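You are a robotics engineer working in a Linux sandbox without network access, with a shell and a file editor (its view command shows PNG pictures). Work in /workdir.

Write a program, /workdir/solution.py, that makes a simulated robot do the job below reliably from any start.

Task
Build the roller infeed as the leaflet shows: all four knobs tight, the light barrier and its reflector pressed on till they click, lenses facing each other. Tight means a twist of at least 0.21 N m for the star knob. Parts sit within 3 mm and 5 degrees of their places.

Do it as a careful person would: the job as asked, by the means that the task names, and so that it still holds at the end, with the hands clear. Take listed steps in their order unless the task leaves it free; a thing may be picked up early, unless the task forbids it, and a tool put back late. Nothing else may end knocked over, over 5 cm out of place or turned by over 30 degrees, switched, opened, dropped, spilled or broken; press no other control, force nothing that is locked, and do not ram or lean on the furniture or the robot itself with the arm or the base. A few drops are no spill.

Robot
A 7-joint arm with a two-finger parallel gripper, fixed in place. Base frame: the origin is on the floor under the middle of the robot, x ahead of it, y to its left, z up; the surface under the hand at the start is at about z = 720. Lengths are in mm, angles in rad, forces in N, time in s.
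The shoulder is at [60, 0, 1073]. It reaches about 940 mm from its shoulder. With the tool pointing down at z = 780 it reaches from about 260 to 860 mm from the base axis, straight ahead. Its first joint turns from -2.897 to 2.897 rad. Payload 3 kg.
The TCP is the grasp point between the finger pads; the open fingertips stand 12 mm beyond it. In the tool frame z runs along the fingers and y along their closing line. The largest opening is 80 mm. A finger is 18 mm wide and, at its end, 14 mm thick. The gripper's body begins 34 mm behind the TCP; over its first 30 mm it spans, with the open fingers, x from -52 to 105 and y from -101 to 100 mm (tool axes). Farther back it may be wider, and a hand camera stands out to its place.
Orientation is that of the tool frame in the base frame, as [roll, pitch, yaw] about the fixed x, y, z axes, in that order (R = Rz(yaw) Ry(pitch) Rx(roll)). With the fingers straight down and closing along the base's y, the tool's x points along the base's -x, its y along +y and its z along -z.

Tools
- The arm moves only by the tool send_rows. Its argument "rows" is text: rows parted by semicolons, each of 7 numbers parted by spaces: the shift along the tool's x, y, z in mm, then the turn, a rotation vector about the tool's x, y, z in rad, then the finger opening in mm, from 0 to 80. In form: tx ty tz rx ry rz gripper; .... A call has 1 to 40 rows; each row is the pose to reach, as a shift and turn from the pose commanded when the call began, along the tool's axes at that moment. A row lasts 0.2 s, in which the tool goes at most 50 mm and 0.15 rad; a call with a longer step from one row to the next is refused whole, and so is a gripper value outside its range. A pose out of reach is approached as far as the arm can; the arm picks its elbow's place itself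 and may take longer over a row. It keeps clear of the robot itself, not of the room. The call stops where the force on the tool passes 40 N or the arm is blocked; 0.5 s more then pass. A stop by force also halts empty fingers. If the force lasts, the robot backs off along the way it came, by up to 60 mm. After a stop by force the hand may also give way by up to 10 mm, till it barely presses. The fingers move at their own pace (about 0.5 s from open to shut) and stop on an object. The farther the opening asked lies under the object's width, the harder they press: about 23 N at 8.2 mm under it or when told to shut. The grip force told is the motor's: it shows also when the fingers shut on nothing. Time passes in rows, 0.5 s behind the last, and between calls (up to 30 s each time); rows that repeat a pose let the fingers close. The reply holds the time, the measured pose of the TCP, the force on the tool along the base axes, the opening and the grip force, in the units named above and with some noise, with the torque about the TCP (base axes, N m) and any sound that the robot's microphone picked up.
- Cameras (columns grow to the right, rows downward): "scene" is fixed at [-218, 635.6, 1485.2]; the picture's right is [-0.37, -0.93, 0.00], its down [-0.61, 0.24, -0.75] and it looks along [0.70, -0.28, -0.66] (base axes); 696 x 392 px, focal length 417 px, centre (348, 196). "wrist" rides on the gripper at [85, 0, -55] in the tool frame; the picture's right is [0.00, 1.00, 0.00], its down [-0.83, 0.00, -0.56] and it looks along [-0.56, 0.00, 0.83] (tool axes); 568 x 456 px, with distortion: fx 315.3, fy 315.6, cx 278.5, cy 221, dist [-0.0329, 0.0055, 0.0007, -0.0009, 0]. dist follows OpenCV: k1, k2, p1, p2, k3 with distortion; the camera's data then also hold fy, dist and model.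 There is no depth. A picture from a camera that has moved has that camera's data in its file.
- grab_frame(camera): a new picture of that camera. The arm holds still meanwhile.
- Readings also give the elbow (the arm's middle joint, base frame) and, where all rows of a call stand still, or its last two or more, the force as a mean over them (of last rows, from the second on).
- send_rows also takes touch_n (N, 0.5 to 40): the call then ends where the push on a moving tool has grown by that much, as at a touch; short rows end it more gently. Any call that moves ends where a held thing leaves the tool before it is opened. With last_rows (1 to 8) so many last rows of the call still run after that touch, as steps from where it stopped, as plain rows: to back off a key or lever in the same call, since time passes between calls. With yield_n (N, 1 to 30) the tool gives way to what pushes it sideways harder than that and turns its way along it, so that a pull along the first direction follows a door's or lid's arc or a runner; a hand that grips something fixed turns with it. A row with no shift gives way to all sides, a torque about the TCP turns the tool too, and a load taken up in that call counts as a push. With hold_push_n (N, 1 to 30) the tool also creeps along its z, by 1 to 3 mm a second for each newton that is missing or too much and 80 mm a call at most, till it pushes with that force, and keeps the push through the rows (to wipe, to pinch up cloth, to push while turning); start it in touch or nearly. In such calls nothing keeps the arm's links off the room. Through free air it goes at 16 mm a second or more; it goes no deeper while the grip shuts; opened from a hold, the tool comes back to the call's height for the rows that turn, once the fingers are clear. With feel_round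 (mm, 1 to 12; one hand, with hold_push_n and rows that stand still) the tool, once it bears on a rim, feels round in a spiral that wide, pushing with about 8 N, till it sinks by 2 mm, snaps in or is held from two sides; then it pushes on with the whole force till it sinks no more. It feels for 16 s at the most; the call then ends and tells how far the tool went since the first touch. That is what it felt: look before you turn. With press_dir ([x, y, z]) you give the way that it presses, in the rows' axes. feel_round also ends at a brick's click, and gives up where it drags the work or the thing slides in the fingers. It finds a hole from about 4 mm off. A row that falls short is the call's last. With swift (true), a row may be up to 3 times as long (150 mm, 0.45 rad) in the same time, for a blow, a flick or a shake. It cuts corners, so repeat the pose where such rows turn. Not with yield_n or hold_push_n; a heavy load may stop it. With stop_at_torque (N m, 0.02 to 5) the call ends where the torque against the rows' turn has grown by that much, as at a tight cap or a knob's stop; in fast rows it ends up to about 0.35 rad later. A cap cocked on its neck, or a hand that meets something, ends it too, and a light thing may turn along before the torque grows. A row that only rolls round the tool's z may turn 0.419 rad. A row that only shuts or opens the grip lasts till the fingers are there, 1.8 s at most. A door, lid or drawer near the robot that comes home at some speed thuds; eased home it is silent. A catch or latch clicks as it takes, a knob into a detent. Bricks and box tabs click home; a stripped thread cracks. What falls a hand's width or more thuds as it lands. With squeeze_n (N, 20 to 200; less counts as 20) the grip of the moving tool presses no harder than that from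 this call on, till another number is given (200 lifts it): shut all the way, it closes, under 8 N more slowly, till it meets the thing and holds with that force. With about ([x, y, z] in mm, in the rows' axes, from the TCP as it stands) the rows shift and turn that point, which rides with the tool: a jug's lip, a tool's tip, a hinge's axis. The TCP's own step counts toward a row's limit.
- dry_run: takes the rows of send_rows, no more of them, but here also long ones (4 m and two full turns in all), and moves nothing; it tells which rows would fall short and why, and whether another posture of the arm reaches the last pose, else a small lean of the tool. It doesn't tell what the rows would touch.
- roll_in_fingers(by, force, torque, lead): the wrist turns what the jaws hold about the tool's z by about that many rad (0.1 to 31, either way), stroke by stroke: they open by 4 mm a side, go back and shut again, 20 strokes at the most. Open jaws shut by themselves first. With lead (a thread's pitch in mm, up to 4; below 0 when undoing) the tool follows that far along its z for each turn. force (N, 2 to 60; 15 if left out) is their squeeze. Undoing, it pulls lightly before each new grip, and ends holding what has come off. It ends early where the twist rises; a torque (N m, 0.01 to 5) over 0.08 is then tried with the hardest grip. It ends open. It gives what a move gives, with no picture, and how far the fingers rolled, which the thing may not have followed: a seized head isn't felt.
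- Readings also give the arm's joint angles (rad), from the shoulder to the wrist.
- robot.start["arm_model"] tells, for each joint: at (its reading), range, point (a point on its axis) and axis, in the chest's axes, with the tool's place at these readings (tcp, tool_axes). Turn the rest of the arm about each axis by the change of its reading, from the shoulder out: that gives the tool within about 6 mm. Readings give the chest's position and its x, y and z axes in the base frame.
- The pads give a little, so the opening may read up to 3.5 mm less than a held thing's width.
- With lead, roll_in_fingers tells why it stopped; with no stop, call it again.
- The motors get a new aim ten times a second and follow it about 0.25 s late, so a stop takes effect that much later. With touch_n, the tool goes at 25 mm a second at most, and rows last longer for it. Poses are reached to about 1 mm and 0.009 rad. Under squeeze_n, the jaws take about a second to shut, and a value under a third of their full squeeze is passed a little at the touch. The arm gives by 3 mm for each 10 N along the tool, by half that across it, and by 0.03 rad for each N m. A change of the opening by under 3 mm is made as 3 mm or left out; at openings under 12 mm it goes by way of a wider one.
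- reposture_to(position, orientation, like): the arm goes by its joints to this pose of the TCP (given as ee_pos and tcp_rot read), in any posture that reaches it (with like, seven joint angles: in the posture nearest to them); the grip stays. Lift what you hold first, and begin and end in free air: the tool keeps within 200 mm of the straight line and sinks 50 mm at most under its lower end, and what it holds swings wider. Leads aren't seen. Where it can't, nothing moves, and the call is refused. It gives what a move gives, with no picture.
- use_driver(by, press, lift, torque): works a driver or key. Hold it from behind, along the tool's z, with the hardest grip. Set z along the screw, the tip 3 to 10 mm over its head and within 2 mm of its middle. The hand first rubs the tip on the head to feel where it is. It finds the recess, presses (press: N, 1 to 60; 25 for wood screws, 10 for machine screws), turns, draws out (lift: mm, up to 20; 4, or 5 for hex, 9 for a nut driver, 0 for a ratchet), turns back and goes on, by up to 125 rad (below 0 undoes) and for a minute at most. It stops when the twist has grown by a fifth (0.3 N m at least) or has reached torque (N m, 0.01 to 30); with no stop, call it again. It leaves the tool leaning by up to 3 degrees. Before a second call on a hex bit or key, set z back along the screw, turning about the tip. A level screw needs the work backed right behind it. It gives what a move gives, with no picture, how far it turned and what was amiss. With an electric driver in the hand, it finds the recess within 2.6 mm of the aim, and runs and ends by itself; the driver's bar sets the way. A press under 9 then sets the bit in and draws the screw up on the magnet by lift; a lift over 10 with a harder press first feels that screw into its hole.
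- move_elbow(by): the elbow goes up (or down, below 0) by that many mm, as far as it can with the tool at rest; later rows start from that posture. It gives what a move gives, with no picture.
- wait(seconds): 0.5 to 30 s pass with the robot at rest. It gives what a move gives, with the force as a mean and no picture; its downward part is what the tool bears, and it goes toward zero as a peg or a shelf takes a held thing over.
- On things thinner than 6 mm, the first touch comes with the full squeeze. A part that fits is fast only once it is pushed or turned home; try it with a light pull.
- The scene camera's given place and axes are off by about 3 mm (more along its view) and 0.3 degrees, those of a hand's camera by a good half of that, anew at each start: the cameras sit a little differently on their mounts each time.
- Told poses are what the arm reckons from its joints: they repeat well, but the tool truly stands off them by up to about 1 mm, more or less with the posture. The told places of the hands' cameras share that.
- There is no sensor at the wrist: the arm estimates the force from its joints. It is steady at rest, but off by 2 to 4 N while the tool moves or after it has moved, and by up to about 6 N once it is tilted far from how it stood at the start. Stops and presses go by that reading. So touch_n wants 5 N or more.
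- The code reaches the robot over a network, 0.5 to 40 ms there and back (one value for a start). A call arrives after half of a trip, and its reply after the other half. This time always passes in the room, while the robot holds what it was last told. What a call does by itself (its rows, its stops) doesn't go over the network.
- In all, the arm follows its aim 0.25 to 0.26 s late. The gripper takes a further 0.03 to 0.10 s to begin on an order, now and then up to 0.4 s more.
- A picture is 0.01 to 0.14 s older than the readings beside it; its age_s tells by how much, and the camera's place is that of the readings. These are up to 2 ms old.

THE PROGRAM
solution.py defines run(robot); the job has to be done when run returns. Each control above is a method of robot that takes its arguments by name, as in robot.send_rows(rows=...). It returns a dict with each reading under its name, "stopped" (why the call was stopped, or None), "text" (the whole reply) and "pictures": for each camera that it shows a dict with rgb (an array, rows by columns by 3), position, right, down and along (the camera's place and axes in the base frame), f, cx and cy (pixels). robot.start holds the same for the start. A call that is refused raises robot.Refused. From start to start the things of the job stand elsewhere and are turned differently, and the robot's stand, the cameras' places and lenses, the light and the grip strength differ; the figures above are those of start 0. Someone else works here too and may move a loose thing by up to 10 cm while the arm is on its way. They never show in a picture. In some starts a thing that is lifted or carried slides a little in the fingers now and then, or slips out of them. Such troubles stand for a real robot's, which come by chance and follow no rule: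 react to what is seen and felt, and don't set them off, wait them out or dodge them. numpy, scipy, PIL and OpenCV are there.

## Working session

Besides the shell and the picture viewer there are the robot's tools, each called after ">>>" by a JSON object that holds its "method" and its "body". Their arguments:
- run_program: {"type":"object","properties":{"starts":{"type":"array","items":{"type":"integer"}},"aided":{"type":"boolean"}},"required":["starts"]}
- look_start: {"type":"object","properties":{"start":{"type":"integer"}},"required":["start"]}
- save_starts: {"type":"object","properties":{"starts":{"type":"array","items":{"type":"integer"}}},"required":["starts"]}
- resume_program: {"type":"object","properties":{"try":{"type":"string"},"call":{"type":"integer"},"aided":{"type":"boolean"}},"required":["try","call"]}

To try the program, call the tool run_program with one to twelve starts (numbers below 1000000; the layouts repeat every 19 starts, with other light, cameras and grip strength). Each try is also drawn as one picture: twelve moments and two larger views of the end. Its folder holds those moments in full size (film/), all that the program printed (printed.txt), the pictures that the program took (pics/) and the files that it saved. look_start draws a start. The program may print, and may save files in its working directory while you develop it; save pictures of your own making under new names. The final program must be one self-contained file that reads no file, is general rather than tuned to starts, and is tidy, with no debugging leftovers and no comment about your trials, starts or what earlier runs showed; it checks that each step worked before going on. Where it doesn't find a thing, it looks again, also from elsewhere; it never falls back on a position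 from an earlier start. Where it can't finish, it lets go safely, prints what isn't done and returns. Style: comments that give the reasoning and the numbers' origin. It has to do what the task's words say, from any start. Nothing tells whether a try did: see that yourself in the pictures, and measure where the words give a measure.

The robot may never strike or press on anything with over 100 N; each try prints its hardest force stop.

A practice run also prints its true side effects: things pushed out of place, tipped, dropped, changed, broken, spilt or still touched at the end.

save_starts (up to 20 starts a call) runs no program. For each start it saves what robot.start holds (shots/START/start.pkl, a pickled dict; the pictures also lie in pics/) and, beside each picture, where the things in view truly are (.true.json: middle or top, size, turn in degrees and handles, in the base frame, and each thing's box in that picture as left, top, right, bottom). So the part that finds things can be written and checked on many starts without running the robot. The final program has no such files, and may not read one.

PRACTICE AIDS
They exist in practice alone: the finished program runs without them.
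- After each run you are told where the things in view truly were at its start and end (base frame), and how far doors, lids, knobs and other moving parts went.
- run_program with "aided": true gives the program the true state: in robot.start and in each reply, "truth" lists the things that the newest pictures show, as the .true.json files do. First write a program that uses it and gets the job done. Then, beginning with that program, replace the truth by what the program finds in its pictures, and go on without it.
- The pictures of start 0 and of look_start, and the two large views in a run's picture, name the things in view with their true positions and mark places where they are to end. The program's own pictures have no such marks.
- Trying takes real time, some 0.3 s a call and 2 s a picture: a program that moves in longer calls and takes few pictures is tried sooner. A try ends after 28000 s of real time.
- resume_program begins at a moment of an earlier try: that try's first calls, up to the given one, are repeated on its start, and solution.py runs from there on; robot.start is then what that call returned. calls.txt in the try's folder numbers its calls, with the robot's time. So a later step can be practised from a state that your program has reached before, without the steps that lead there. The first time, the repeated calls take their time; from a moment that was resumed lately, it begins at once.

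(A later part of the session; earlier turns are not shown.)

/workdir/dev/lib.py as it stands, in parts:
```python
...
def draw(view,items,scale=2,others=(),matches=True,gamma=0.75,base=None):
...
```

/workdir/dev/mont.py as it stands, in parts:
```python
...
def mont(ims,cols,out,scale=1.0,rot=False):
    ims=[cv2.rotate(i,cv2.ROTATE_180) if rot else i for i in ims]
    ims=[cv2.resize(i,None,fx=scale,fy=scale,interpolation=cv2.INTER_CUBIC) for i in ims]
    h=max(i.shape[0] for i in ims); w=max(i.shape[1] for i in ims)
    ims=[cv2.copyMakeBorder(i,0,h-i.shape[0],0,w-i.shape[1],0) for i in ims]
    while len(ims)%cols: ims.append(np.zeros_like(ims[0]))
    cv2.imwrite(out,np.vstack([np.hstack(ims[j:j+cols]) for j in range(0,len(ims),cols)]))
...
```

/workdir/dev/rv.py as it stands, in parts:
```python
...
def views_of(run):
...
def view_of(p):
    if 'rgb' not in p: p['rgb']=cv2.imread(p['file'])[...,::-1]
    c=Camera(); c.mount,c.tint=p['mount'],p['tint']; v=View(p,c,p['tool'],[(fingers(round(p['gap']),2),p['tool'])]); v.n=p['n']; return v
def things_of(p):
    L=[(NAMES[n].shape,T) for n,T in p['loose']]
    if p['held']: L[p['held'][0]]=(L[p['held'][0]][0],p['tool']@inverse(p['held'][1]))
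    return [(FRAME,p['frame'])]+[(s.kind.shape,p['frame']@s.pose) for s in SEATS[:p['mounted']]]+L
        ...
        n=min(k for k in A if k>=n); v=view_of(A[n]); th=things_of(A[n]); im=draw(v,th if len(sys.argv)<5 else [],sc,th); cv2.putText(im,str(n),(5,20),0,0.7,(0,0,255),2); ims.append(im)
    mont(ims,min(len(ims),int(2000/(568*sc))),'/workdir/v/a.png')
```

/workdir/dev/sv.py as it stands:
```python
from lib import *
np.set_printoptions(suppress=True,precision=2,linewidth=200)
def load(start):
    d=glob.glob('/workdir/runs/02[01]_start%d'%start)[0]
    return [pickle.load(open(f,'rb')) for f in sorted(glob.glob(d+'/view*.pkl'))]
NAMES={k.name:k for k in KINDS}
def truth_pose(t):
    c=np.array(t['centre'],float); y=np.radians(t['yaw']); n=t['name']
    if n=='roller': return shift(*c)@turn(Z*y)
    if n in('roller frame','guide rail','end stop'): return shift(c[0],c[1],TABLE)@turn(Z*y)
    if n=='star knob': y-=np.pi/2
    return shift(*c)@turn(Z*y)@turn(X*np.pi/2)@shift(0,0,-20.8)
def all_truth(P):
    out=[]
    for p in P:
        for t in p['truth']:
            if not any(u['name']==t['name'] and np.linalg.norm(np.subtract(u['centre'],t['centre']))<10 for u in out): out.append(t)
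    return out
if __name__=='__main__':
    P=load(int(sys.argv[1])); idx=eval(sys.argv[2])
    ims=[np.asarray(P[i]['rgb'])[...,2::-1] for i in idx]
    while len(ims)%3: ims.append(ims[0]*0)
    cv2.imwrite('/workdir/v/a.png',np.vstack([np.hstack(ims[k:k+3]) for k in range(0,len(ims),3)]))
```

```bash
cd /workdir/runs/026_start19 && grep -v -e '  \. ' -e ' plan ' log.txt | cut -c1-210 | sed -e 's/Fit//g' | awk '/FILL seat9/{exit} {print}' | grep -v travel | head -90; grep travel log.txt | sed 's/.*err//' | head -30 | tr '\n' ' '
```

```text
  54   67   68 find_missing [[v3 v7 v11 v15] [[580.82 344.79 720.     0.     0.    -0.78] [1150 720 72]]] -> True [(0.91/159) (0.91/160) (0.65/158) (0.66/157)] missing []; last [('light barrier@[638
  54   69   68 explore [] -> None  [ 0.12  1.8  -2.57 -0.    0.   -0.  ]
  54   69   68 === FILL seat0 roller
  56   75   92 confirm [roller@[324.9 616.3 741. ] [v56]] -> True [(0.72/189) (0.74/188) (0.72/189) (0.74/188)] moved [-0.63  0.12 -0.   -0.   -0.   -0.  ] truth off [-0.1  0.3 -0. ] yaw 44.0 tilt 7
  58   76   94 confirm [roller@[326.1 615.  741. ] [v56 v58]] -> True [(0.72/447) (0.70/448) (0.72/447) (0.73/259)] moved [-0.   -1.74 -0.01 -0.   -0.    0.  ] truth off [ 1.1 -1.  -0. ] yaw 44.0 ti
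  61   79   99 lift [20 Move(hold [ 0.    0.    4.    2.22 -2.22  0.  ] w30 take 46 leave 46 goal [479.08 487.91 756.74  -0.     0.    -0.78] lean 0 SEAT)] -> True  
  63   81  103 see_hold [v63] -> None [(0.15/259) (0.44/257) (0.19/223) (0.15/218)] slid [-2.31  0.29  0.41 -0.    0.    0.  ] truth off [-0.3  0.4  0.3] yaw -45.0 tilt 8
  63   81  103 frame_in [v63] -> [573.69 394.2  719.69  -0.    -0.    -0.78] [(0.99/121)] d [ 0.16  0.09 -0.05  1.02 -0.7   0.03]
  65   83  104 see_hold [v65] -> None [(0.12/327) (0.38/255) (0.70/242) (0.70/242)] slid [ 0.11  0.04  0.16 -0.    0.   -0.  ] truth off [ 0.2  1.1 -0.5] yaw -45.0 tilt 8
  65   83  104 frame_in [v65] -> [573.55 394.3  719.69  -0.    -0.    -0.78] [(1.00/114)] d [-0.01  0.06 -0.06  0.99 -0.45 -0.73]
  67   85  110 lower [[479.15 488.01 756.63  -0.    -0.    -0.78] 0] -> None  off [ 0.    0.81  0.08 -0.01 -0.   -0.  ]
  70   87  113 confirm [roller@[478.9 486.9 756.6] [v70]] -> True [(0.76/226) (0.80/212) (0.69/228) (0.80/212)] moved [ 0.6  -1.01 -0.    0.   -0.    0.  ] truth off [-1.1 -0.1 -0.4] yaw -45.0 tilt 
  70   87  113 === FILL seat1 roller
  73   89  118 confirm [roller@[267.2 532.  741. ] [v73]] -> True [(0.76/188) (0.73/186) (0.76/188) (0.76/188)] moved [ 0.11 -1.52 -0.   -0.   -0.   -0.  ] truth off [ 1.2 -1.  -0. ] yaw 44.0 tilt 0
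  75   91  120 confirm [roller@[267.4 531.9 741. ] [v73 v75]] -> True [(0.77/444) (0.72/441) (0.77/444) (0.77/256)] moved [ 0.13 -0.19 -0.   -0.   -0.   -0.  ] truth off [ 1.4 -1.1 -0. ] yaw 44.0 ti
  78   93  126 lift [20 Move(hold [ 0.    0.    4.    2.22 -2.22  0.  ] w30 take 40 leave 36 goal [512.47 454.83 756.74  -0.     0.    -0.78] lean 0 SEAT)] -> True  
  80   96  130 see_hold [v80] -> None [(0.38/248) (0.14/259) (0.18/219) (0.26/216)] slid [-2.5   0.38  0.6  -0.    0.    0.  ] truth off [0.1 0.7 0. ] yaw -44.0 tilt 1
  80   96  130 frame_in [v80] -> [573.78 394.36 719.34  -0.    -0.    -0.78] [(0.97/178)] d [ 0.1   0.26 -0.41  0.82 -0.93 -0.23]
  82   97  131 see_hold [v82] -> None [(0.08/262) (0.09/266) (0.31/234) (0.32/228)] slid [ 0.39  0.29 -0.2  -0.    0.   -0.  ] truth off [ 0.3  1.1 -0.1] yaw -44.0 tilt 1
  82   98  131 frame_in [v82] -> [573.58 394.37 719.51  -0.     0.    -0.78] [(1.00/150)] d [-0.04  0.13 -0.24  1.27  0.31  0.36]
  84  100  137 lower [[512.49 454.89 756.53  -0.     0.    -0.78] 0] -> None  off [ 0.12 -0.46  0.17 -0.    0.01  0.  ]
  87  102  139 confirm [roller@[511.6 453.6 756.5] [v87]] -> True [(0.68/221) (0.82/204) (0.71/223) (0.82/204)] moved [ 0.26 -1.59  0.    0.   -0.    0.  ] truth off [-0.4 -0.4 -0.5] yaw -44.0 tilt 
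  87  102  139 === FILL seat2 roller
  90  104  145 confirm [roller@[272.4 319.5 735. ] [v90]] -> True [(0.69/185) (0.71/185) (0.70/185) (0.71/185)] moved [-0.02  0.33 -0.   -0.    0.    0.  ] truth off [-0.6  0.5 -0. ] yaw -135.0 tilt
  92  105  146 confirm [roller@[272.4 319.6 734.3] [v90 v92]] -> True [(0.62/446) (0.68/442) (0.64/444) (0.76/255)] moved [ 0.09  0.06 -0.66 -0.02 -0.    0.  ] truth off [-0.6  0.6 -0.7] yaw -135.0 
  95  107  152 lift [20 Move(hold [ 0.    0.    4.    2.22 -2.22  0.  ] w30 take 46 leave 36 goal [545.86 421.75 756.75  -0.     0.    -0.78] lean 0 SEAT)] -> True  
  97  110  156 see_hold [v97] -> None [(0.17/264) (0.28/260) (0.29/234) (0.27/237)] slid [-0.31  0.31 -0.63  0.   -0.01 -0.  ] truth off [-0.2  0.3 -0. ] yaw 136.0 tilt 2
  97  111  156 frame_in [v97] -> [573.55 394.47 719.79  -0.    -0.    -0.78] [(0.98/257)] d [-0.13  0.17  0.05  0.77 -0.74 -0.78]
  99  112  158 see_hold [v99] -> None [(0.31/250) (0.39/260) (0.27/233) (0.15/230)] slid [ 0.37  0.16  0.09 -0.   -0.    0.  ] truth off [ 0.3  0.9 -0.4] yaw 135.0 tilt 1
  99  113  158 frame_in [v99] -> [573.5  394.35 719.52  -0.    -0.    -0.78] [(0.97/234)] d [-0.09  0.05 -0.23  1.49 -0.18 -0.34]
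 101  115  164 lower [[545.81 421.83 756.51  -0.    -0.    -0.78] 0] -> None  off [-0.1   0.29  0.27 -0.    0.   -0.  ]
 104  117  167 confirm [roller@[544.8 421.  756.5] [v104]] -> True [(0.57/237) (0.82/213) (0.70/227) (0.82/213)] moved [-0.11 -1.34  0.   -0.    0.   -0.  ] truth off [-1.2 -0.  -0.5] yaw 135.0 tilt
 104  117  167 === FILL seat3 roller
 107  120  172 confirm [roller@[230.9 497.3 741. ] [v107]] -> True [(0.74/186) (0.68/187) (0.73/186) (0.74/186)] moved [ 0.02 -1.56 -0.   -0.   -0.   -0.  ] truth off [ 0.9 -0.7 -0. ] yaw 44.0 tilt 
 109  121  174 confirm [roller@[231.2 497.2 741. ] [v107 v109]] -> True [(0.76/446) (0.72/441) (0.77/446) (0.77/259)] moved [ 0.12 -0.2  -0.01 -0.   -0.    0.  ] truth off [ 1.2 -0.8 -0. ] yaw 44.0 
 112  123  180 lift [20 Move(hold [ 0.    0.    4.    2.22 -2.22  0.  ] w30 take 36 leave 36 goal [579.25 388.68 756.75  -0.     0.    -0.78] lean 0 SEAT)] -> True  
 114  127  185 see_hold [v114] -> None [(0.53/235) (0.44/254) (0.32/237) (0.41/234)] slid [-2.02  0.45  0.55 -0.    0.01  0.  ] truth off [-0.1  0.3 -0.1] yaw -45.0 tilt 1
 114  127  185 frame_in [v114] -> [573.45 394.46 719.36  -0.     0.    -0.78] [(0.99/284)] d [-0.2   0.1  -0.38  0.8  -0.34 -0.62]
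 116  129  186 see_hold [v116] -> None [(0.59/236) (0.40/255) (0.70/241) (0.69/245)] slid [ 0.12 -0.03  0.11 -0.    0.    0.  ] truth off [-0.3  0.4 -0.1] yaw -45.0 tilt 1
 116  129  186 frame_in [v116] -> [573.39 394.19 719.19  -0.     0.    -0.78] [(0.97/252)] d [-0.05 -0.14 -0.56  0.88 -0.26 -0.35]
 118  131  192 lower [[579.09 388.59 756.19  -0.     0.    -0.78] 0] -> None  off [-0.36  0.47  0.04 -0.    0.    0.  ]
 121  133  195 confirm [roller@[578.5 388.1 756.2] [v121]] -> True [(0.50/229) (0.79/214) (0.78/227) (0.79/214)] moved [-0.09 -0.72  0.01  0.   -0.    0.  ] truth off [-0.5 -0.9 -0.8] yaw -45.0 tilt
 121  133  195 === FILL seat4 roller
 124  136  201 confirm [roller@[194.7 462.8 741. ] [v124]] -> True [(0.78/187) (0.75/185) (0.79/187) (0.79/187)] moved [ 0.03  1.29 -0.    0.    0.    0.  ] truth off [ 0.7 -1.2 -0. ] yaw 44.0 tilt 
 126  137  202 confirm [roller@[195.1 462.7 741. ] [v124 v126]] -> True [(0.75/445) (0.66/443) (0.75/445) (0.76/259)] moved [-0.25  0.39 -0.01  0.   -0.    0.  ] truth off [ 1.1 -1.3 -0. ] yaw 44.0 
 129  139  208 lift [20 Move(hold [0.   0.   4.   2.22 2.22 0.  ] w30 take 46 leave 36 goal [612.65 355.6  756.75   0.     0.     2.36] lean 0 SEAT)] -> True  
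 131  143  213 see_hold [v131] -> None [(0.62/239) (0.36/257) (0.44/234) (0.18/237)] slid [-2.48  0.63  0.73 -0.01  0.01 -0.  ] truth off [-0.3  0.6 -0.5] yaw -45.0 tilt 0
 131  143  213 frame_in [v131] -> [573.36 394.54 719.43  -0.     0.    -0.78] [(0.99/239)] d [-0.31  0.09 -0.31  0.76 -0.01 -0.19]
 133  145  215 see_hold [v133] -> None [(0.53/230) (0.36/256) (0.65/242) (0.69/241)] slid [ 0.33  0.04 -0.24 -0.    0.    0.  ] truth off [-0.7  1.1  0. ] yaw -45.0 tilt 1
 133  145  215 frame_in [v133] -> [573.25 394.39 719.54  -0.     0.    -0.78] [(0.99/215)] d [-0.29 -0.09 -0.21  1.03  0.01 -0.6 ]
 135  147  220 lower [[612.32 355.69 756.54   0.     0.     2.36] 0] -> None  off [-0.51  0.7   0.16 -0.    0.   -0.  ]
 138  149  223 confirm [roller@[611.4 353.6 756.5] [v138]] -> True [(0.67/219) (0.86/198) (0.72/211) (0.86/198)] moved [-0.84  2.1   0.   -0.    0.    0.  ] truth off [-1.6 -0.4 -0.5] yaw -45.0 tilt
 138  149  223 === FILL seat5 roller
 141  153  229 confirm [roller@[466.2 727.9 735. ] [v141]] -> True [(0.84/175) (0.85/175) (0.84/175) (0.85/175)] moved [-0.03  0.87 -0.   -0.    0.   -0.  ] truth off [ 0.2 -0.1 -0. ] yaw -12.0 tilt
 143  155  232 confirm [roller@[466.3 728.2 733.9] [v141 v143]] -> True [(0.77/262) (0.77/262) (0.77/262) (0.79/84)] moved [-0.02  0.35 -1.12 -0.01  0.04 -0.  ] truth off [ 0.3  0.2 -1.1] yaw -12.0 
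 146  157  237 lift [20 Move(hold [  0.   -65.     4.     2.22  -2.22   0.  ] w8 take 13.8 leave 23.8 goal [460.   730.   735.     0.     0.    -0.74] lean 0 stop)] -> True  
 148  159  239 see_hold [v148] -> None [(0.10/21) (0.03/29) (0.06/16) (0.50/8)] slid [ 0.47  0.06 -0.04 -0.   -0.01 -0.  ] truth off [-0.5 -0.   0.4] yaw -42.0 tilt 17
 150  161  241 see_hold [v150] -> None [(0.14/21) (0.24/29) (0.27/15) (0.45/11)] slid [ 0.14 -0.01  1.98  0.   -0.02  0.  ] truth off [ 0.3 -0.2 -0.8] yaw -43.0 tilt 17
 152  163  244 lower [[460.   730.   735.     0.     0.    -0.74] 1.50] -> None  off [-0.33  0.85 -1.46  0.01  0.   -0.01]
 155  164  247 confirm [roller@[460.7 731.7 734.4] [v155]] -> True [(0.76/165) (0.75/166) (0.76/165) (0.85/164)] moved [-0.63  1.77 -0.56 -0.01 -0.   -0.01] truth off [-0.3  0.7 -0.6] yaw -43.0 tilt
 158  166  251 confirm [roller@[460.9 731.2 735. ] [v158]] -> True [(0.81/175) (0.81/175) (0.83/178) (0.83/178)] moved [ 0.45 -0.28  0.55  0.01  0.   -0.  ] truth off [-0.1  0.2 -0. ] yaw -43.0 tilt
 160  168  252 confirm [roller@[460.8 731.3 735. ] [v158 v160]] -> True [(0.81/384) (0.81/384) (0.81/384) (0.80/207)] moved [-0.1   0.06 -0.   -0.    0.    0.  ] truth off [-0.2  0.3 -0. ] yaw -43.0
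 163  170  258 lift [20 Move(hold [  0.   -44.     4.     2.22  -2.22   0.  ] w30 take 46 leave 36 goal [646.04 322.52 756.75  -0.     0.    -0.78] lean 0 SEAT)] -> True  
 165  174  265 see_hold [v165] -> None [(0.12/225) (0.61/160) (0.66/153) (0.67/156)] slid [ 0.66  0.26 -0.44 -0.    0.02 -0.  ] truth off [-0.5  0.3 -0. ] yaw -44.0 tilt 17
 165  174  265 frame_in [v165] -> [573.19 394.09 719.7   -0.    -0.    -0.78] [(0.98/211)] d [-0.12 -0.35 -0.05  0.68 -0.56 -0.01]
 167  176  266 see_hold [v167] -> None [(0.08/218) (0.26/187) (0.69/153) (0.69/151)] slid [-0.54  0.12  0.15 -0.   -0.01 -0.  ] truth off [-0.1 -0.1  0.2] yaw -44.0 tilt 17
 167  176  266 frame_in [v167] -> [573.25 394.35 719.69  -0.    -0.    -0.78] [(0.98/216)] d [-0.26 -0.12 -0.06  1.55 -0.37  0.42]
 169  178  272 lower [[645.74 322.62 756.73  -0.    -0.    -0.78] 0] -> None  off [ 0.32  0.3   0.84  0.   -0.   -0.  ]
 172  180  275 confirm [roller@[644.7 320.8 756.7] [v172]] -> True [(0.76/176) (0.86/153) (0.70/174) (0.86/153)] moved [ 0.56 -2.04 -0.    0.    0.   -0.  ] truth off [-2.3 -1.2 -0.3] yaw -45.0 tilt
 172  180  275 === FILL seat6 end stop
 176  196  292 confirm [end stop@[877.8 148.4 752.5] [v176]] -> True [(1.00/219) (1.00/218) (1.00/219) (1.00/219)] moved [ 0.14 -0.37 -0.   -0.    0.   -0.  ] truth off [-0.2  0.4 -0.5] yaw 66.0 til
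 178  197  294 confirm [end stop@[877.8 148.5 752.5] [v176 v178]] -> True [(0.94/468) (0.94/467) (0.94/467) (0.91/249)] moved [ 0.17  0.02 -0.   -0.    0.   -0.  ] truth off [-0.2  0.5 -0.5] yaw 66.
 181  201  301 lift [20 Move(hold [ 0.   44.   53.    2.22  2.22  0.  ] w18 take 33.8 leave 33.8 goal [673.71 295.04 731.75   0.     0.     2.36] lean 0 SEAT)] -> True  
 183  204  305 see_hold [v183] -> None [(0.81/167)] slid [-0.7   0.22  0.75 -0.    0.01  0.01] truth off [ 0.5  1.1 -1.3] yaw 136.0 tilt 0
 183  204  305 frame_in [v183] -> [573.43 394.22 719.54  -0.     0.    -0.78] [(0.98/188)] d [-0.04 -0.08 -0.21 -0.24  0.09 -0.09]
 185  205  306 see_hold [v185] -> None [(0.87/166)] slid [-0.11  0.22  0.62  0.   -0.01 -0.  ] truth off [ 0.2  0.5 -1. ] yaw 136.0 tilt 1
 185  205  306 frame_in [v185] -> [573.35 394.31 719.61  -0.     0.    -0.78] [(1.00/174)] d [-0.16 -0.07 -0.13  0.14 -0.09  0.11]
 188  211  313 lower [[673.55 295.11 731.63   0.     0.     2.36] 0] -> None  off [-0.21  0.26 -0.28  0.    0.    0.  ]
 191  212  316 confirm [end stop@[672.8 294.6 764.1] [v191]] -> True [(0.96/183) (0.96/184) (0.96/184) (0.96/184)] moved [ 0.16  0.93 -0.   -0.    0.    0.01] truth off [-0.2  0.6 -0.9] yaw 136.0 ti
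 191  212  316 === FILL seat7 guide rail
 195  215  323 confirm [guide rail@[409.9 357.  734. ] [v195]] -> True [(0.90/393) (0.89/393) (0.90/394) (0.90/394)] moved [ 0.11  0.04 -0.    0.   -0.   -0.  ] truth off [-0.1 -0.  -0. ] yaw -48.0 
 197  217  324 confirm [guide rail@[409.8 356.9 734. ] [v195 v197]] -> True [(0.87/715) (0.88/716) (0.87/716) (0.84/321)] moved [-0.04 -0.12 -0.    0.   -0.   -0.  ] truth off [-0.2 -0.1 -0. ] yaw -
 200  219  330 lift [20 Move(hold [  0.   -13.9   28.     3.14   0.     0.  ] w4 take 19.9 leave 19.9 goal [597.96 474.34 765.6   -0.     0.    -0.78] lean 0 SEAT)] -> True  
 202  222  334 see_hold [v202] -> None [(0.93/271)] slid [ 0.36 -0.63 -1.7  -0.01  0.   -0.  ] truth off [0.3 0.2 1.5] yaw -45.0 tilt 0
 202  222  334 frame_in [v202] -> [573.66 394.42 719.86  -0.     0.    -0.78] [(1.00/139)] d [-0.02  0.22  0.12  0.09  0.99  1.06]
 204  223  335 see_hold [v204] -> None [(0.94/270)] slid [-0.02  0.09 -0.6  -0.01  0.    0.  ] truth off [ 0.2 -0.1  1.8] yaw -44.0 tilt 1
 204  223  335 frame_in [v204] -> [573.65 394.34 719.73  -0.     0.    -0.78] [(0.99/115)] d [ 0.03  0.16 -0.02  0.21  0.75  1.52]
 207  226  340 lower [[597.98 474.44 765.62  -0.     0.    -0.78] 0] -> None  off [ 1.06  0.3   2.77  0.   -0.    0.  ]
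 208  231  345 feel_in [10] -> False  
 209  232  346 lift [11 Move(hold [  0.   -13.9   28.     3.14   0.     0.  ] w4 take 19.9 leave 19.9 goal [597.96 474.34 765.6   -0.     0.    -0.78] lean 0 SEAT)] -> True  
 [-0.08 -0.94  0.55 -0.51  0.67  2.3 ]  [ 0.56 -1.14 -0.12 -1.59 -1.32 -0.02]  [ 0.14 -0.55  0.06  1.58  4.68  0.34]  [ 0.33 -0.36  0.07 -1.62 -3.33  0.54]  [ 0.21 -0.47  0.26 -1.65  3.67  1.24]  [-0.64 -0.76 -0.08  0.32  0.68  2.65]  [ 0.5   0.09  0.24 -2.23  0.68 -2.85]  [ 0.58 -0.41  0.4   0.13 -3.32  0.98]  [ 0.22  0.35 -0.44  0.04  0.68  3.25]  [ 0.56  0.36  0.17  2.58  1.67 -2.05]  [-0.55 -0.92  0.27 -0.9   2.67  6.38]  [-0.16 -0.18  0.29 -1.37  0.68 -4.79]  [-0.59 -0.31  0.47 -5.47 -4.32 -2.81]  [ 0.11  0.39  0.7  -5.6  -0.33  0.2 ]  [ 0.23 -0.1   1.13  0.51  0.67 -2.19]  [ 0.28 -0.06  1.3  -3.6   1.96  3.33]  [ 0.05 -0.37  0.95  3.57  7.1  -0.49]  [ 0.42  1.33 -0.16  6.55 -2.32  0.98]  [ 0.31  1.39  0.2   7.59 -4.03 -0.72]  [ 1.38 -0.24  0.15 -3.64 -2.91 -4.48]  [ 0.27  0.41 -0.07 -1.48 -3.32 -2.52]  [ 0.17 -0.15 -0.    1.59 -0.03  0.49]  [ 0.07  0.15  0.41  3.56 -3.62 -3.47]  [ 0.03  0.84  0.72  6.68  2.67 -1.87]  [ 0.13  0.88  0.6   3.6   1.97 -4.1 ]  [ 0.39  0.2   0.26 -0.62 -3.93 -1.48]  [ 0.33  1.3   0.84  4.71  4.67 -2.32]  [ 0.2   1.15  1.    0.41  3.98 -1.93]  [ 1.04 -0.74 -0.43  1.57 -5.92 -0.47]  [-0.32  0.69 -0.95  0.55 -5.32 -0.28] 
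```

```bash
cd /workdir/runs/026_start19 && awk '/FILL seat9/{f=1} f{print}' log.txt | grep -v -e '  \. ' -e travel | cut -c1-230 | sed -e 's/Fit//g' -e 's/\[(0.*)\] / /' | head -48; cd /workdir/dev; python - <<'E'
from rv import *
A=views_of('026'); print([n for n in A if n>230][:40])
E
```

```text
 255  286  416 === FILL seat9 star knob
 255  286  416 plan [[] seat9] -> None  
 255  286  416 plan [[star knob@[783.9 254.6 734. ] star knob@[734.5 212.2 734. ] star knob@[574.  104.8 734. ] star knob@[722.5  63.2 734. ]] seat9] -> [star knob@[783.9 254.6 734. ] Move(hold [ 0.    5.2  38.    1.58 -1.58  0.91
 255  286  416 plan [[star knob@[783.9 254.6 734. ]] seat9] -> [star knob@[783.9 254.6 734. ] Move(hold [ 0.    5.2  38.    1.58 -1.58  0.91] w31 take 47 leave 47 goal [760.   250.   720.    -0.    -0.    -2.84] lean 60 stop)]  
 258  288  421 confirm [star knob@[783.9 255.1 734. ] [v258]] -> True  moved [ 0.18  0.   -0.48  0.   -0.   -0.  ] truth off [-0.1  1.1 -1. ] yaw 107.0 tilt 90
 258  288  421 plan [[star knob@[783.9 255.1 734. ]] seat9] -> [star knob@[783.9 255.1 734. ] Move(hold [ 0.    5.2  38.    1.58 -1.58  0.91] w31 take 47 leave 47 goal [760.   250.   720.    -0.    -0.    -2.84] lean 60 stop)]  
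 260  290  423 confirm [star knob@[784.  255.1 734.1] [v258 v260]] -> True  moved [-0.05  0.    0.05 -0.    0.    0.  ] truth off [ 0.   1.1 -0.9] yaw 107.0 tilt 90
 263  292  429 lift [20 Move(hold [ 0.    5.2  38.    1.58 -1.58  0.91] w31 take 47 leave 47 goal [760.   250.   720.    -0.    -0.    -2.84] lean 60 stop)] -> True  
 265  297  435 see_hold [v265] -> None  slid [-0.25  0.7   0.28 -0.    0.28 -0.  ] truth off [-1.3  5.9  1.5] yaw -73.0 tilt 1
 267  298  437 see_hold [v267] -> None  slid [-0.26  0.04  0.16 -0.    0.01  0.  ] truth off [-1.1  6.3 -0.7] yaw -74.0 tilt 15
 269  300  439 lower [[760.   250.   720.    -0.    -0.    -2.84] 1.50] -> None  off [ 0.17  0.68  1.01 -0.01  0.   -0.01]
 272  301  442 confirm [star knob@[760.  250.  740.8] [v272]] -> False  moved [0. 0. 0. 0. 0. 0.] truth off [ 2.  -3.   6.8] yaw -124.0 tilt 77
 280  307  455 confirm [star knob@[572.8 104.5 734. ] [v280]] -> True  moved [ 1.04  0.    0.8  -0.   -0.   -0.  ] truth off [-1.2  0.5 -1. ] yaw -34.0 tilt 90
 280  308  455 confirm [star knob@[734.5 212.4 734.1] [v276 v278 v280]] -> True  moved [-0.09  0.   -0.15  0.    0.01  0.  ] truth off [-0.5  0.4 -0.9] yaw 115.0 tilt 90
 280  308  455 confirm [star knob@[721.8  63.  734. ] [v280]] -> True  moved [ 0.79  0.    0.57  0.   -0.01  0.  ] truth off [-0.2 -0.  -1. ] yaw -27.0 tilt 90
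 280  308  455 confirm [star knob@[760.  250.  740.8] [v276 v278 v280]] -> False  moved [0. 0. 0. 0. 0. 0.] truth off [ 2.  -3.   6.8] yaw -124.0 tilt 77
 280  308  455 confirm [reflector@[668.5  11.6 727.8] [v276]] -> True [(1.00/23) (1.00/23) (1.00/23) (1.00/23)] moved [ 0.21  0.   -0.1   0.    0.    0.  ] truth off [ 0.5 -0.4 -0.2] yaw -135.0 tilt 90
 280  308  455 confirm [light barrier@[638.2 135.2 729.9] [v276 v280]] -> True  moved [-0.23  0.    0.21 -0.   -0.    0.  ] truth off [ 0.2  0.2 -0.1] yaw -55.0 tilt 90
 280  308  455 review [[v276 v278 v280]] -> None  5
 280  309  455 find_missing [[v276 v278 v280] [[760. 250. 720.   0.   0.   0.] [480 480 72]]] -> True  missing []; last [('star knob@[757.9 254.  732.2]', array([-0.  ,  0.9
 280  309  455 search [[760. 250. 720.]] -> None  
 280  309  455 plan [[] seat9] -> None  
 280  309  455 plan [[star knob@[757.9 254.  732.2] star knob@[734.5 212.4 734.1] star knob@[572.8 104.5 734. ] star knob@[721.8  63.  734. ]] seat9] -> [star knob@[734.5 212.4 734.1] Move(hold [ 0.    5.2  38.    1.58 -1.58  0.91
 280  309  455 plan [[star knob@[734.5 212.4 734.1]] seat9] -> [star knob@[734.5 212.4 734.1] Move(hold [ 0.    5.2  38.    1.58 -1.58  0.91] w31 take 47 leave 47 goal [700.  220.  720.   -0.   -0.   -2.7] lean 60 stop)]  
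 282  312  460 confirm [star knob@[734.3 212.7 734.1] [v282]] -> True  moved [ 0.07  0.   -0.33  0.   -0.01 -0.  ] truth off [-0.7  0.7 -0.9] yaw 115.0 tilt 90
 282  312  460 plan [[star knob@[734.3 212.7 734.1]] seat9] -> [star knob@[734.3 212.7 734.1] Move(hold [ 0.    5.2  38.    1.58 -1.58  0.91] w31 take 47 leave 47 goal [700.   220.   720.    -0.    -0.    -2.71] lean 60 stop)]  
 284  314  462 confirm [star knob@[734.4 212.6 734.1] [v282 v284]] -> True  moved [-0.04  0.    0.05 -0.    0.    0.  ] truth off [-0.6  0.6 -0.9] yaw 115.0 tilt 90
 287  316  467 lift [20 Move(hold [ 0.    5.2  38.    1.58 -1.58  0.91] w31 take 47 leave 47 goal [700.   220.   720.    -0.    -0.    -2.71] lean 60 stop)] -> True  
 289  321  473 see_hold [v289] -> None  slid [-0.25  0.57  0.81 -0.    0.3  -0.  ] truth off [-2.2  6.3  1.2] yaw -65.0 tilt 0
 291  322  475 see_hold [v291] -> None  slid [ 0.15 -0.03 -0.29 -0.    0.   -0.  ] truth off [-2.4  6.  -0.8] yaw -65.0 tilt 17
 293  324  478 lower [[700.   220.   720.    -0.    -0.    -2.71] 1.50] -> None  off [-0.37  0.42  1.41  0.01  0.    0.  ]
 296  326  481 confirm [star knob@[700.  220.  740.7] [v296]] -> False  moved [0. 0. 0. 0. 0. 0.] truth off [  7.  -19.    6.7] yaw -56.0 tilt 77
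 304  333  494 confirm [star knob@[573.8 104.9 734.9] [v300 v304]] -> True  moved [-0.87  0.84 -0.65 -0.   -0.    0.02] truth off [-0.2  0.9 -0.1] yaw -34.0 tilt 90
 304  333  494 confirm [star knob@[700.  220.  740.7] [v300 v302 v304]] -> False  moved [0. 0. 0. 0. 0. 0.] truth off [  7.  -19.    6.7] yaw -56.0 tilt 77
 304  334  494 confirm [star knob@[722.1  63.3 734.1] [v300 v302 v304]] -> True  moved [-0.66  0.   -0.12 -0.    0.01  0.  ] truth off [ 0.1  0.3 -0.9] yaw -27.0 tilt 90
 304  334  494 confirm [reflector@[668.   12.3 727.8] [v304]] -> True [(1.00/45) (1.00/44) (1.00/45) (1.00/45)] moved [-0.2   0.    0.87  0.    0.    0.  ] truth off [ 0.   0.3 -0.2] yaw -135.0 tilt 90
 304  334  494 confirm [light barrier@[638.  135.4 729.9] [v300 v302 v304]] -> True  moved [-0.17  0.    0.06  0.   -0.01  0.  ] truth off [-0.   0.4 -0.1] yaw -55.0 tilt 90
 304  335  494 confirm [star knob@[757.7 253.9 732.2] [v300 v302 v304]] -> True  moved [ 0.15  0.04 -0.2   0.   -0.   -0.  ] truth off [-0.3  0.9 -1.8] yaw -124.0 tilt 77
 304  335  494 review [[v300 v302 v304]] -> None  5
 304  336  494 find_missing [[v300 v302 v304] [[700. 220. 720.   0.   0.   0.] [480 480 72]]] -> True  missing []; last [('star knob@[692.4 239.6 732.2]', array([0.  , 0.98,
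 304  336  494 search [[700. 220. 720.]] -> None  
 304  336  494 plan [[] seat9] -> None  
 304  336  494 plan [[star knob@[692.4 239.6 732.2] star knob@[757.7 253.9 732.2] star knob@[573.8 104.9 734.9] star knob@[722.1  63.3 734.1]] seat9] -> [star knob@[692.4 239.6 732.2] Move(hold [ 0.    8.    8.    1.21  1.21 -1.21
 304  336  494 plan [[star knob@[692.4 239.6 732.2]] seat9] -> [star knob@[692.4 239.6 732.2] Move(hold [ 0.    8.    8.    1.21  1.21 -1.21] w15 take 31.2 leave 31.2 goal [688.37 237.19 734.05   1.52   0.47   0.47] lean 0 stop)] 
 306  339  499 confirm [star knob@[692.1 239.2 732.2] [v306]] -> True  moved [ 0.24  0.04 -0.18 -0.    0.01  0.  ] truth off [-0.9  0.2 -1.8] yaw -56.0 tilt 77
 306  339  499 plan [[star knob@[692.1 239.2 732.2]] seat9] -> [star knob@[692.1 239.2 732.2] Move(hold [ 0.    8.    8.    1.21  1.21 -1.21] w15 take 31.2 leave 31.2 goal [688.25 237.1  734.05   1.52   0.47   0.47] lean 0 stop)] 
 308  341  501 confirm [star knob@[692.6 239.6 732.2] [v306 v308]] -> True  moved [-0.51 -0.01  0.06 -0.   -0.01 -0.  ] truth off [-0.4  0.6 -1.8] yaw -56.0 tilt 77
 311  343  506 lift [20 Move(hold [ 0.    8.    8.    1.21  1.21 -1.21] w15 take 31.2 leave 31.2 goal [688.25 237.1  734.05   1.52   0.47   0.47] lean 0 stop)] -> True  
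[231, 233, 238, 241, 243, 248, 250, 255, 258, 260, 265, 267, 272, 276, 278, 280, 282, 284, 289, 291, 296, 300, 302, 304, 306, 308, 313, 315, 317, 322, 326, 328, 333, 335, 338, 340, 342, 347, 349, 352]
```

```bash
cd /workdir/dev; python - <<'E'
from rv import *
A=views_of('026'); ims=[]
for n in (260,265,267,289,313,315,317,328):
    v=view_of(A[n]); th=things_of(A[n]); ims.append(draw(v,th,2.5,th)[400:1140,330:1070]); cv2.putText(ims[-1],str(n),(5,20),0,0.7,(0,0,255),2)
mont([cv2.resize(i,(490,490)) for i in ims],4,'/workdir/v/a.png')
E
```

```text
(no output)
```

View /workdir/v/a.png

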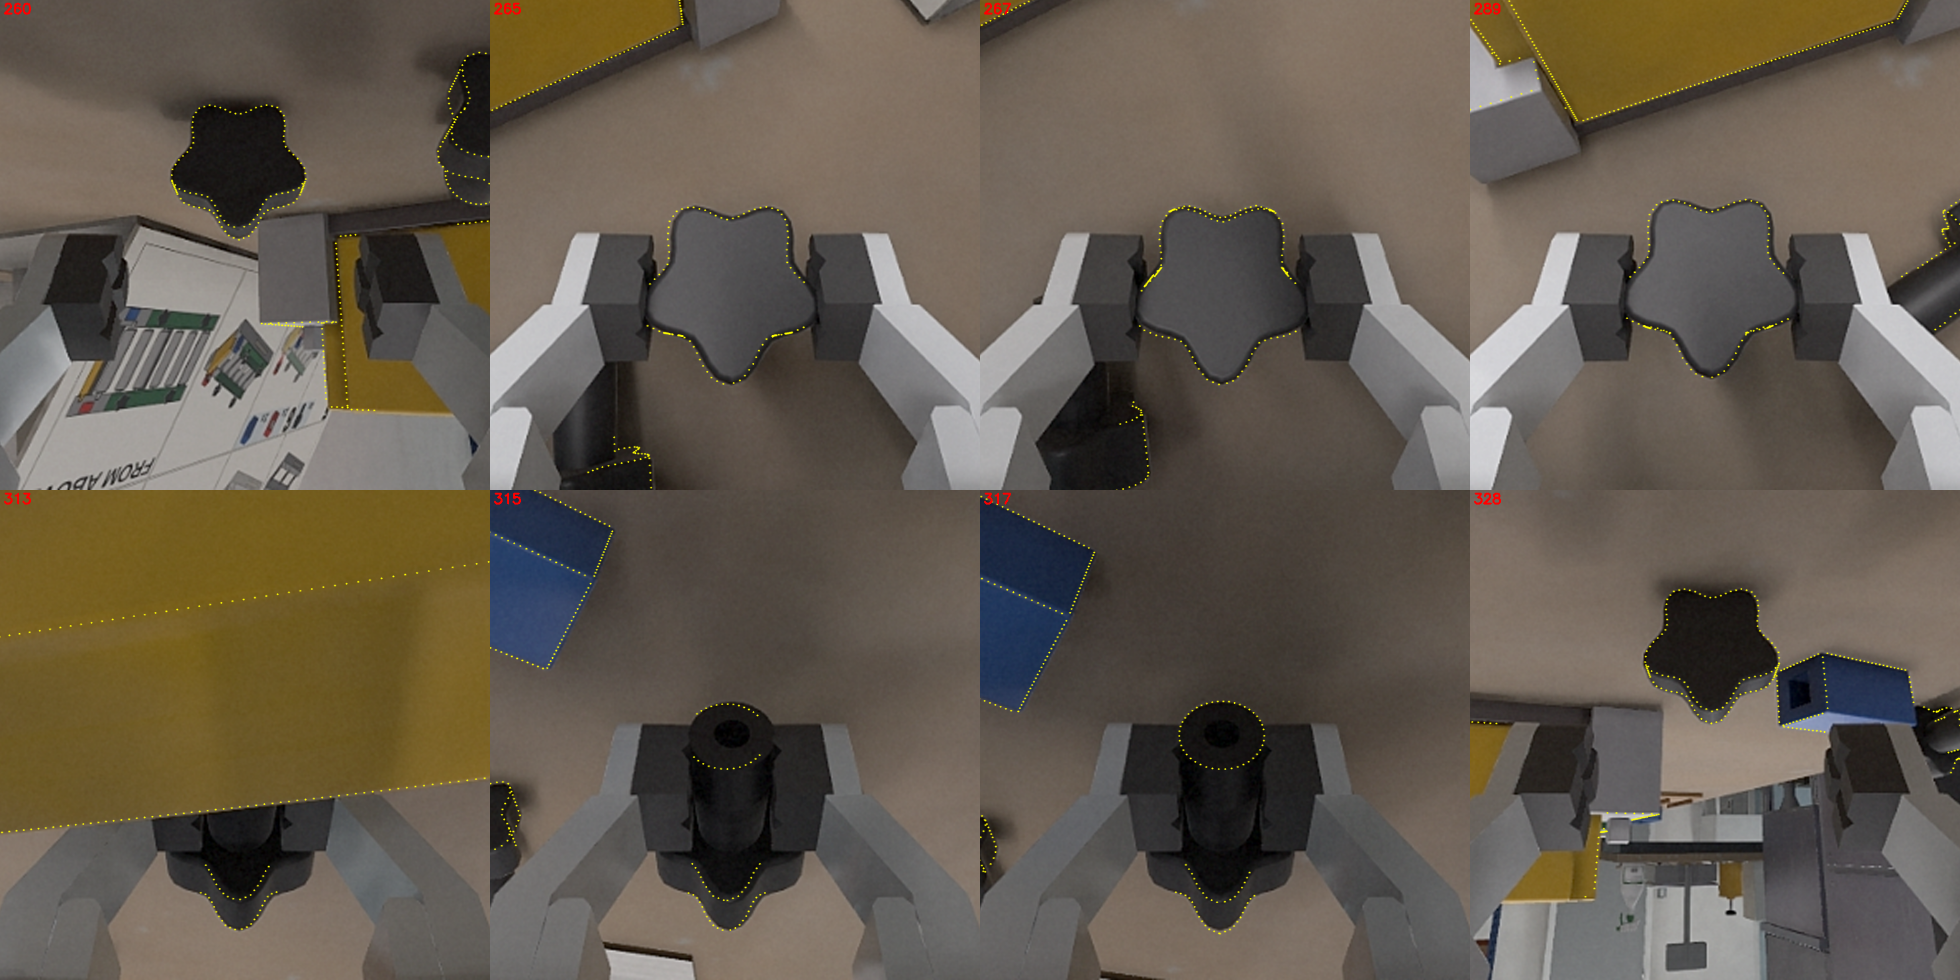

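```bash
cd /workdir/runs/026_start19 && awk '$1>=311 && $1<=356' log.txt | grep -v -e travel -e ' plan ' | cut -c1-250 | sed -e 's/Fit//g'  | grep -v -e reflector -e barrier | head -52
```

```text
 311  343  506   . send 5 {'touch_n': 12} [700.1, 228.1, 757.0] F [0.5, 0.2, 0.9] Tz -0.14 gap 14.8 q3 0.34 
 311  343  506 lift [20 Move(hold [ 0.    8.    8.    1.21  1.21 -1.21] w15 take 31.2 leave 31.2 goal [688.25 237.1  734.05   1.52   0.47   0.47] lean 0 stop)] -> True  
 312  347  513   . send 28  [692.4, 229.6, 761.0] F [1.0, -1.0, 0.3] Tz -0.13 gap 14.8 q3 -0.35 
 313  349  513 see_hold [v313] RAISED Setback("how it sits in the fingers can't be told") [(0.02/52) (0.03/66) (0.24/54) (0.27/55)]
 314  350  515   . send 6  [688.7, 164.9, 761.4] F [0.9, 0.4, -0.9] Tz 0.08 gap 14.8 q3 -0.26 
 315  352  515 see_hold [v315] -> None [(0.29/51) (0.26/50) (0.30/54) (0.60/55)] slid [ 2.79  0.85 -2.19 -0.01  0.01  0.01] truth off [-2.8  1.8  1.1] yaw -153.0 tilt 90
 316  353  517   . send 3  [690.4, 163.0, 747.0] F [0.0, 2.3, 1.5] Tz -0.09 gap 14.8 q3 -0.26 
 317  354  517 see_hold [v317] -> None [(0.44/84) (0.38/72) (0.30/73) (0.64/55)] slid [ 0.4  -0.01 -0.53  0.    0.    0.  ] truth off [-3.5  2.   1.3] yaw 145.0 tilt 89
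 318  354  518   . send 2  [690.4, 163.2, 746.0] F [-0.8, 2.2, 0.8] Tz -0.09 gap 14.8 q3 -0.26 
 319  355  520   . send 8 {'touch_n': 6} [691.4, 162.4, 740.9] F [0.6, 0.1, 2.8] Tz 0.01 gap 14.8 q3 -0.27  stopped in row 6: the force on the tool changed by as much as was asked; the commanded pose now lies on the row's line, as far along as the to
 319  355  520 lower [[681.23 168.84 734.05   1.39   0.88   0.88] 1.50] -> None  off [-0.57  2.28 -0.16  0.   -0.01 -0.  ]
 320  356  521   . send 3  [690.4, 163.1, 741.0] F [0.3, -0.1, 1.2] Tz 0.0 gap 30.8 q3 -0.27 
 321  356  523   . send 6  [690.0, 163.5, 775.9] F [1.0, 0.5, -0.9] Tz -0.24 gap 30.8 q3 -0.29 
 322  357  523 confirm [star knob@[702.9 158.1 734.1] [v322]] -> True [(0.79/144) (0.79/144) (0.79/144) (0.79/144)] moved [-0.43  0.    3.48 -0.   -0.   -0.  ] truth off [-0.1  1.1 -0.9] yaw 154.0 tilt 90
 323  359  530   . send 28  [718.5, 151.9, 837.7] F [0.8, 0.8, 0.0] Tz -0.06 gap 30.8 q3 0.29 
 324  360  531   . repo 1  [718.9, 151.2, 838.3] F [0.3, -0.5, 0.9] Tz -0.18 gap 30.8 q3 -0.04 
 325  360  532   . send 3  [718.9, 151.2, 838.2] F [0.4, -0.4, 1.0] Tz -0.17 gap 80.2 q3 -0.04 
 326  361  532 confirm [star knob@[702.6 157.9 734.1] [v326]] -> True [(0.88/95) (0.87/95) (0.87/95) (0.88/95)] moved [-0.17  0.   -0.23  0.   -0.01 -0.  ] truth off [-0.4  0.9 -0.9] yaw 154.0 tilt 90
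 327  362  534   . send 6  [734.0, 142.2, 769.9] F [2.5, 1.8, 0.6] Tz -0.02 gap 47.1 q3 0.12 
 328  363  534 confirm [star knob@[702.6 157.9 734.1] [v326 v328]] -> False [(0.76/185) (0.76/185) (0.75/186) (0.74/92)] moved [0. 0. 0. 0. 0. 0.] truth off [-0.4  0.9 -0.9] yaw 154.0 tilt 90
 329  363  537   . send 6 {'touch_n': 15} [749.3, 134.6, 800.0] F [2.3, 3.0, 1.7] Tz 0.08 gap 47.1 q3 0.12 
 330  365  544   . send 32  [671.3, 202.8, 932.7] F [-0.7, 0.5, 0.8] Tz -0.02 gap 47.1 q3 -0.61 
 331  366  546   . repo 1  [671.4, 203.8, 934.0] F [2.0, 0.3, 0.2] Tz -0.02 gap 47.1 q3 0.03 
 332  366  547   . send 3  [671.3, 203.8, 934.0] F [1.8, 0.3, 0.4] Tz -0.02 gap 80.2 q3 0.03 
 334  368  550   . send 15  [658.8, 124.9, 933.0] F [0.7, 0.3, 1.5] Tz -0.15 gap 80.2 q3 0.19 
 336  370  554   . send 15  [737.9, 114.5, 932.8] F [0.5, 0.1, 0.3] Tz -0.14 gap 80.2 q3 0.39 
 337  370  556   . repo 1  [737.7, 115.2, 933.1] F [0.0, 1.2, 0.7] Tz -0.02 gap 80.2 q3 -0.00 
 338  371  556 confirm [star knob@[573.7 104.7 734.1] [v333 v335 v338]] -> True [(0.84/186) (0.84/186) (0.84/186) (0.93/54)] moved [ 0.05 -0.84 -0.    0.    0.01 -0.02] truth off [-0.3  0.7 -0.9] yaw -34.0 tilt 90
 338  372  556 confirm [star knob@[722.3  63.2 734.1] [v333 v335 v338]] -> True [(0.84/183) (0.84/183) (0.84/183) (0.86/69)] moved [-0.05  0.   -0.28 -0.   -0.    0.  ] truth off [ 0.3  0.2 -0.9] yaw -27.0 tilt 90
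 338  373  556 confirm [star knob@[758.  253.8 732.2] [v333 v335 v338]] -> True [(0.90/165) (0.89/165) (0.89/165) (0.84/57)] moved [-0.27 -0.01  0.05 -0.   -0.   -0.  ] truth off [-0.   0.8 -1.8] yaw -124.0 tilt 77
 338  374  556 confirm [star knob@[702.9 157.7 734.1] [v333 v335 v338]] -> True [(0.86/190) (0.86/190) (0.86/190) (0.85/59)] moved [-0.   0.   0.3 -0.  -0.   0. ] truth off [-0.1  0.7 -0.9] yaw 154.0 tilt 90
 338  374  556 review [[v333 v335 v338]] -> None  6
 338  374  556 find_missing [[v333 v335 v338] [[702.93 158.06 720.     0.     0.     0.  ] [480 480 72]]] -> True  missing []; last [('star knob@[702.9 157.7 734.1]', array([-0.,  1.,  0.]), 'truth off [-0.1  0.7 -0.9] yaw 154.0 tilt 90')]
 338  374  556 search [[702.93 158.06 734.05]] -> None  
 339  375  560   . send 5  [718.5, 149.7, 838.1] F [1.1, 0.6, 1.4] Tz -0.1 gap 80.2 q3 0.11 
 340  376  560 confirm [star knob@[702.6 158.1 734.1] [v340]] -> True [(0.84/94) (0.84/94) (0.84/94) (0.84/94)] moved [ 0.1   0.   -0.35  0.    0.    0.  ] truth off [-0.4  1.1 -0.9] yaw 154.0 tilt 90
 341  377  562   . send 6  [734.3, 141.4, 769.7] F [2.1, 1.3, 1.8] Tz 0.01 gap 47.1 q3 0.25 
 342  378  562 confirm [star knob@[702.6 158.1 734.1] [v340 v342]] -> False [(0.76/186) (0.76/186) (0.76/186) (0.71/92)] moved [0. 0. 0. 0. 0. 0.] truth off [-0.4  1.1 -0.9] yaw 154.0 tilt 90
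 343  379  565   . send 6 {'touch_n': 15} [749.6, 134.2, 799.8] F [2.2, 2.5, 3.0] Tz 0.06 gap 47.1 q3 0.25 
 344  380  572   . send 32  [671.1, 203.1, 933.2] F [-0.3, 2.5, 0.3] Tz -0.01 gap 47.1 q3 -0.44 
 345  381  574   . repo 1  [671.7, 202.6, 933.5] F [0.0, 1.5, 1.4] Tz -0.05 gap 47.1 q3 0.02 
 346  381  575   . send 3  [671.7, 202.7, 933.5] F [-0.2, 1.5, 1.4] Tz -0.04 gap 80.2 q3 0.02 
 348  383  578   . send 15  [658.3, 125.6, 933.3] F [1.5, 0.9, 1.1] Tz -0.1 gap 80.2 q3 0.18 
 350  384  582   . send 15  [736.8, 115.0, 933.5] F [0.5, 0.6, 1.9] Tz -0.05 gap 80.2 q3 0.38 
 351  385  583   . repo 1  [737.5, 114.9, 933.4] F [1.2, -1.3, 1.1] Tz -0.08 gap 80.2 q3 -0.01 
 352  386  583 confirm [star knob@[573.4 104.7 734.1] [v347 v349 v352]] -> True [(0.88/186) (0.86/186) (0.88/186) (0.93/54)] moved [ 0.18  0.    0.2  -0.   -0.    0.  ] truth off [-0.6  0.7 -0.9] yaw -34.0 tilt 90
 352  387  583 confirm [star knob@[722.1  63.2 734.1] [v347 v349 v352]] -> True [(0.87/183) (0.87/183) (0.87/183) (0.83/70)] moved [ 0.16  0.    0.18 -0.   -0.    0.  ] truth off [ 0.1  0.2 -0.9] yaw -27.0 tilt 90
 352  388  583 confirm [star knob@[757.7 253.8 732.2] [v347 v349 v352]] -> True [(0.94/166) (0.94/166) (0.94/166) (0.91/56)] moved [ 0.27  0.03 -0.13 -0.    0.    0.  ] truth off [-0.3  0.8 -1.8] yaw -124.0 tilt 77
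 352  388  583 confirm [star knob@[702.6 157.8 734.1] [v347 v349 v352]] -> True [(0.87/189) (0.87/189) (0.87/189) (0.86/59)] moved [-0.13 -0.    0.09 -0.   -0.    0.  ] truth off [-0.4  0.8 -0.9] yaw 154.0 tilt 90
 352  388  583 review [[v347 v349 v352]] -> None  6
 352  388  583 find_missing [[v347 v349 v352] [[702.85 157.74 720.     0.     0.     0.  ] [480 480 72]]] -> True  missing []; last [('star knob@[702.6 157.8 734.1]', array([0., 1., 0.]), 'truth off [-0.4  0.8 -0.9] yaw 154.0 tilt 90')]
 352  388  583 search [[702.85 157.74 734.05]] -> None  
```

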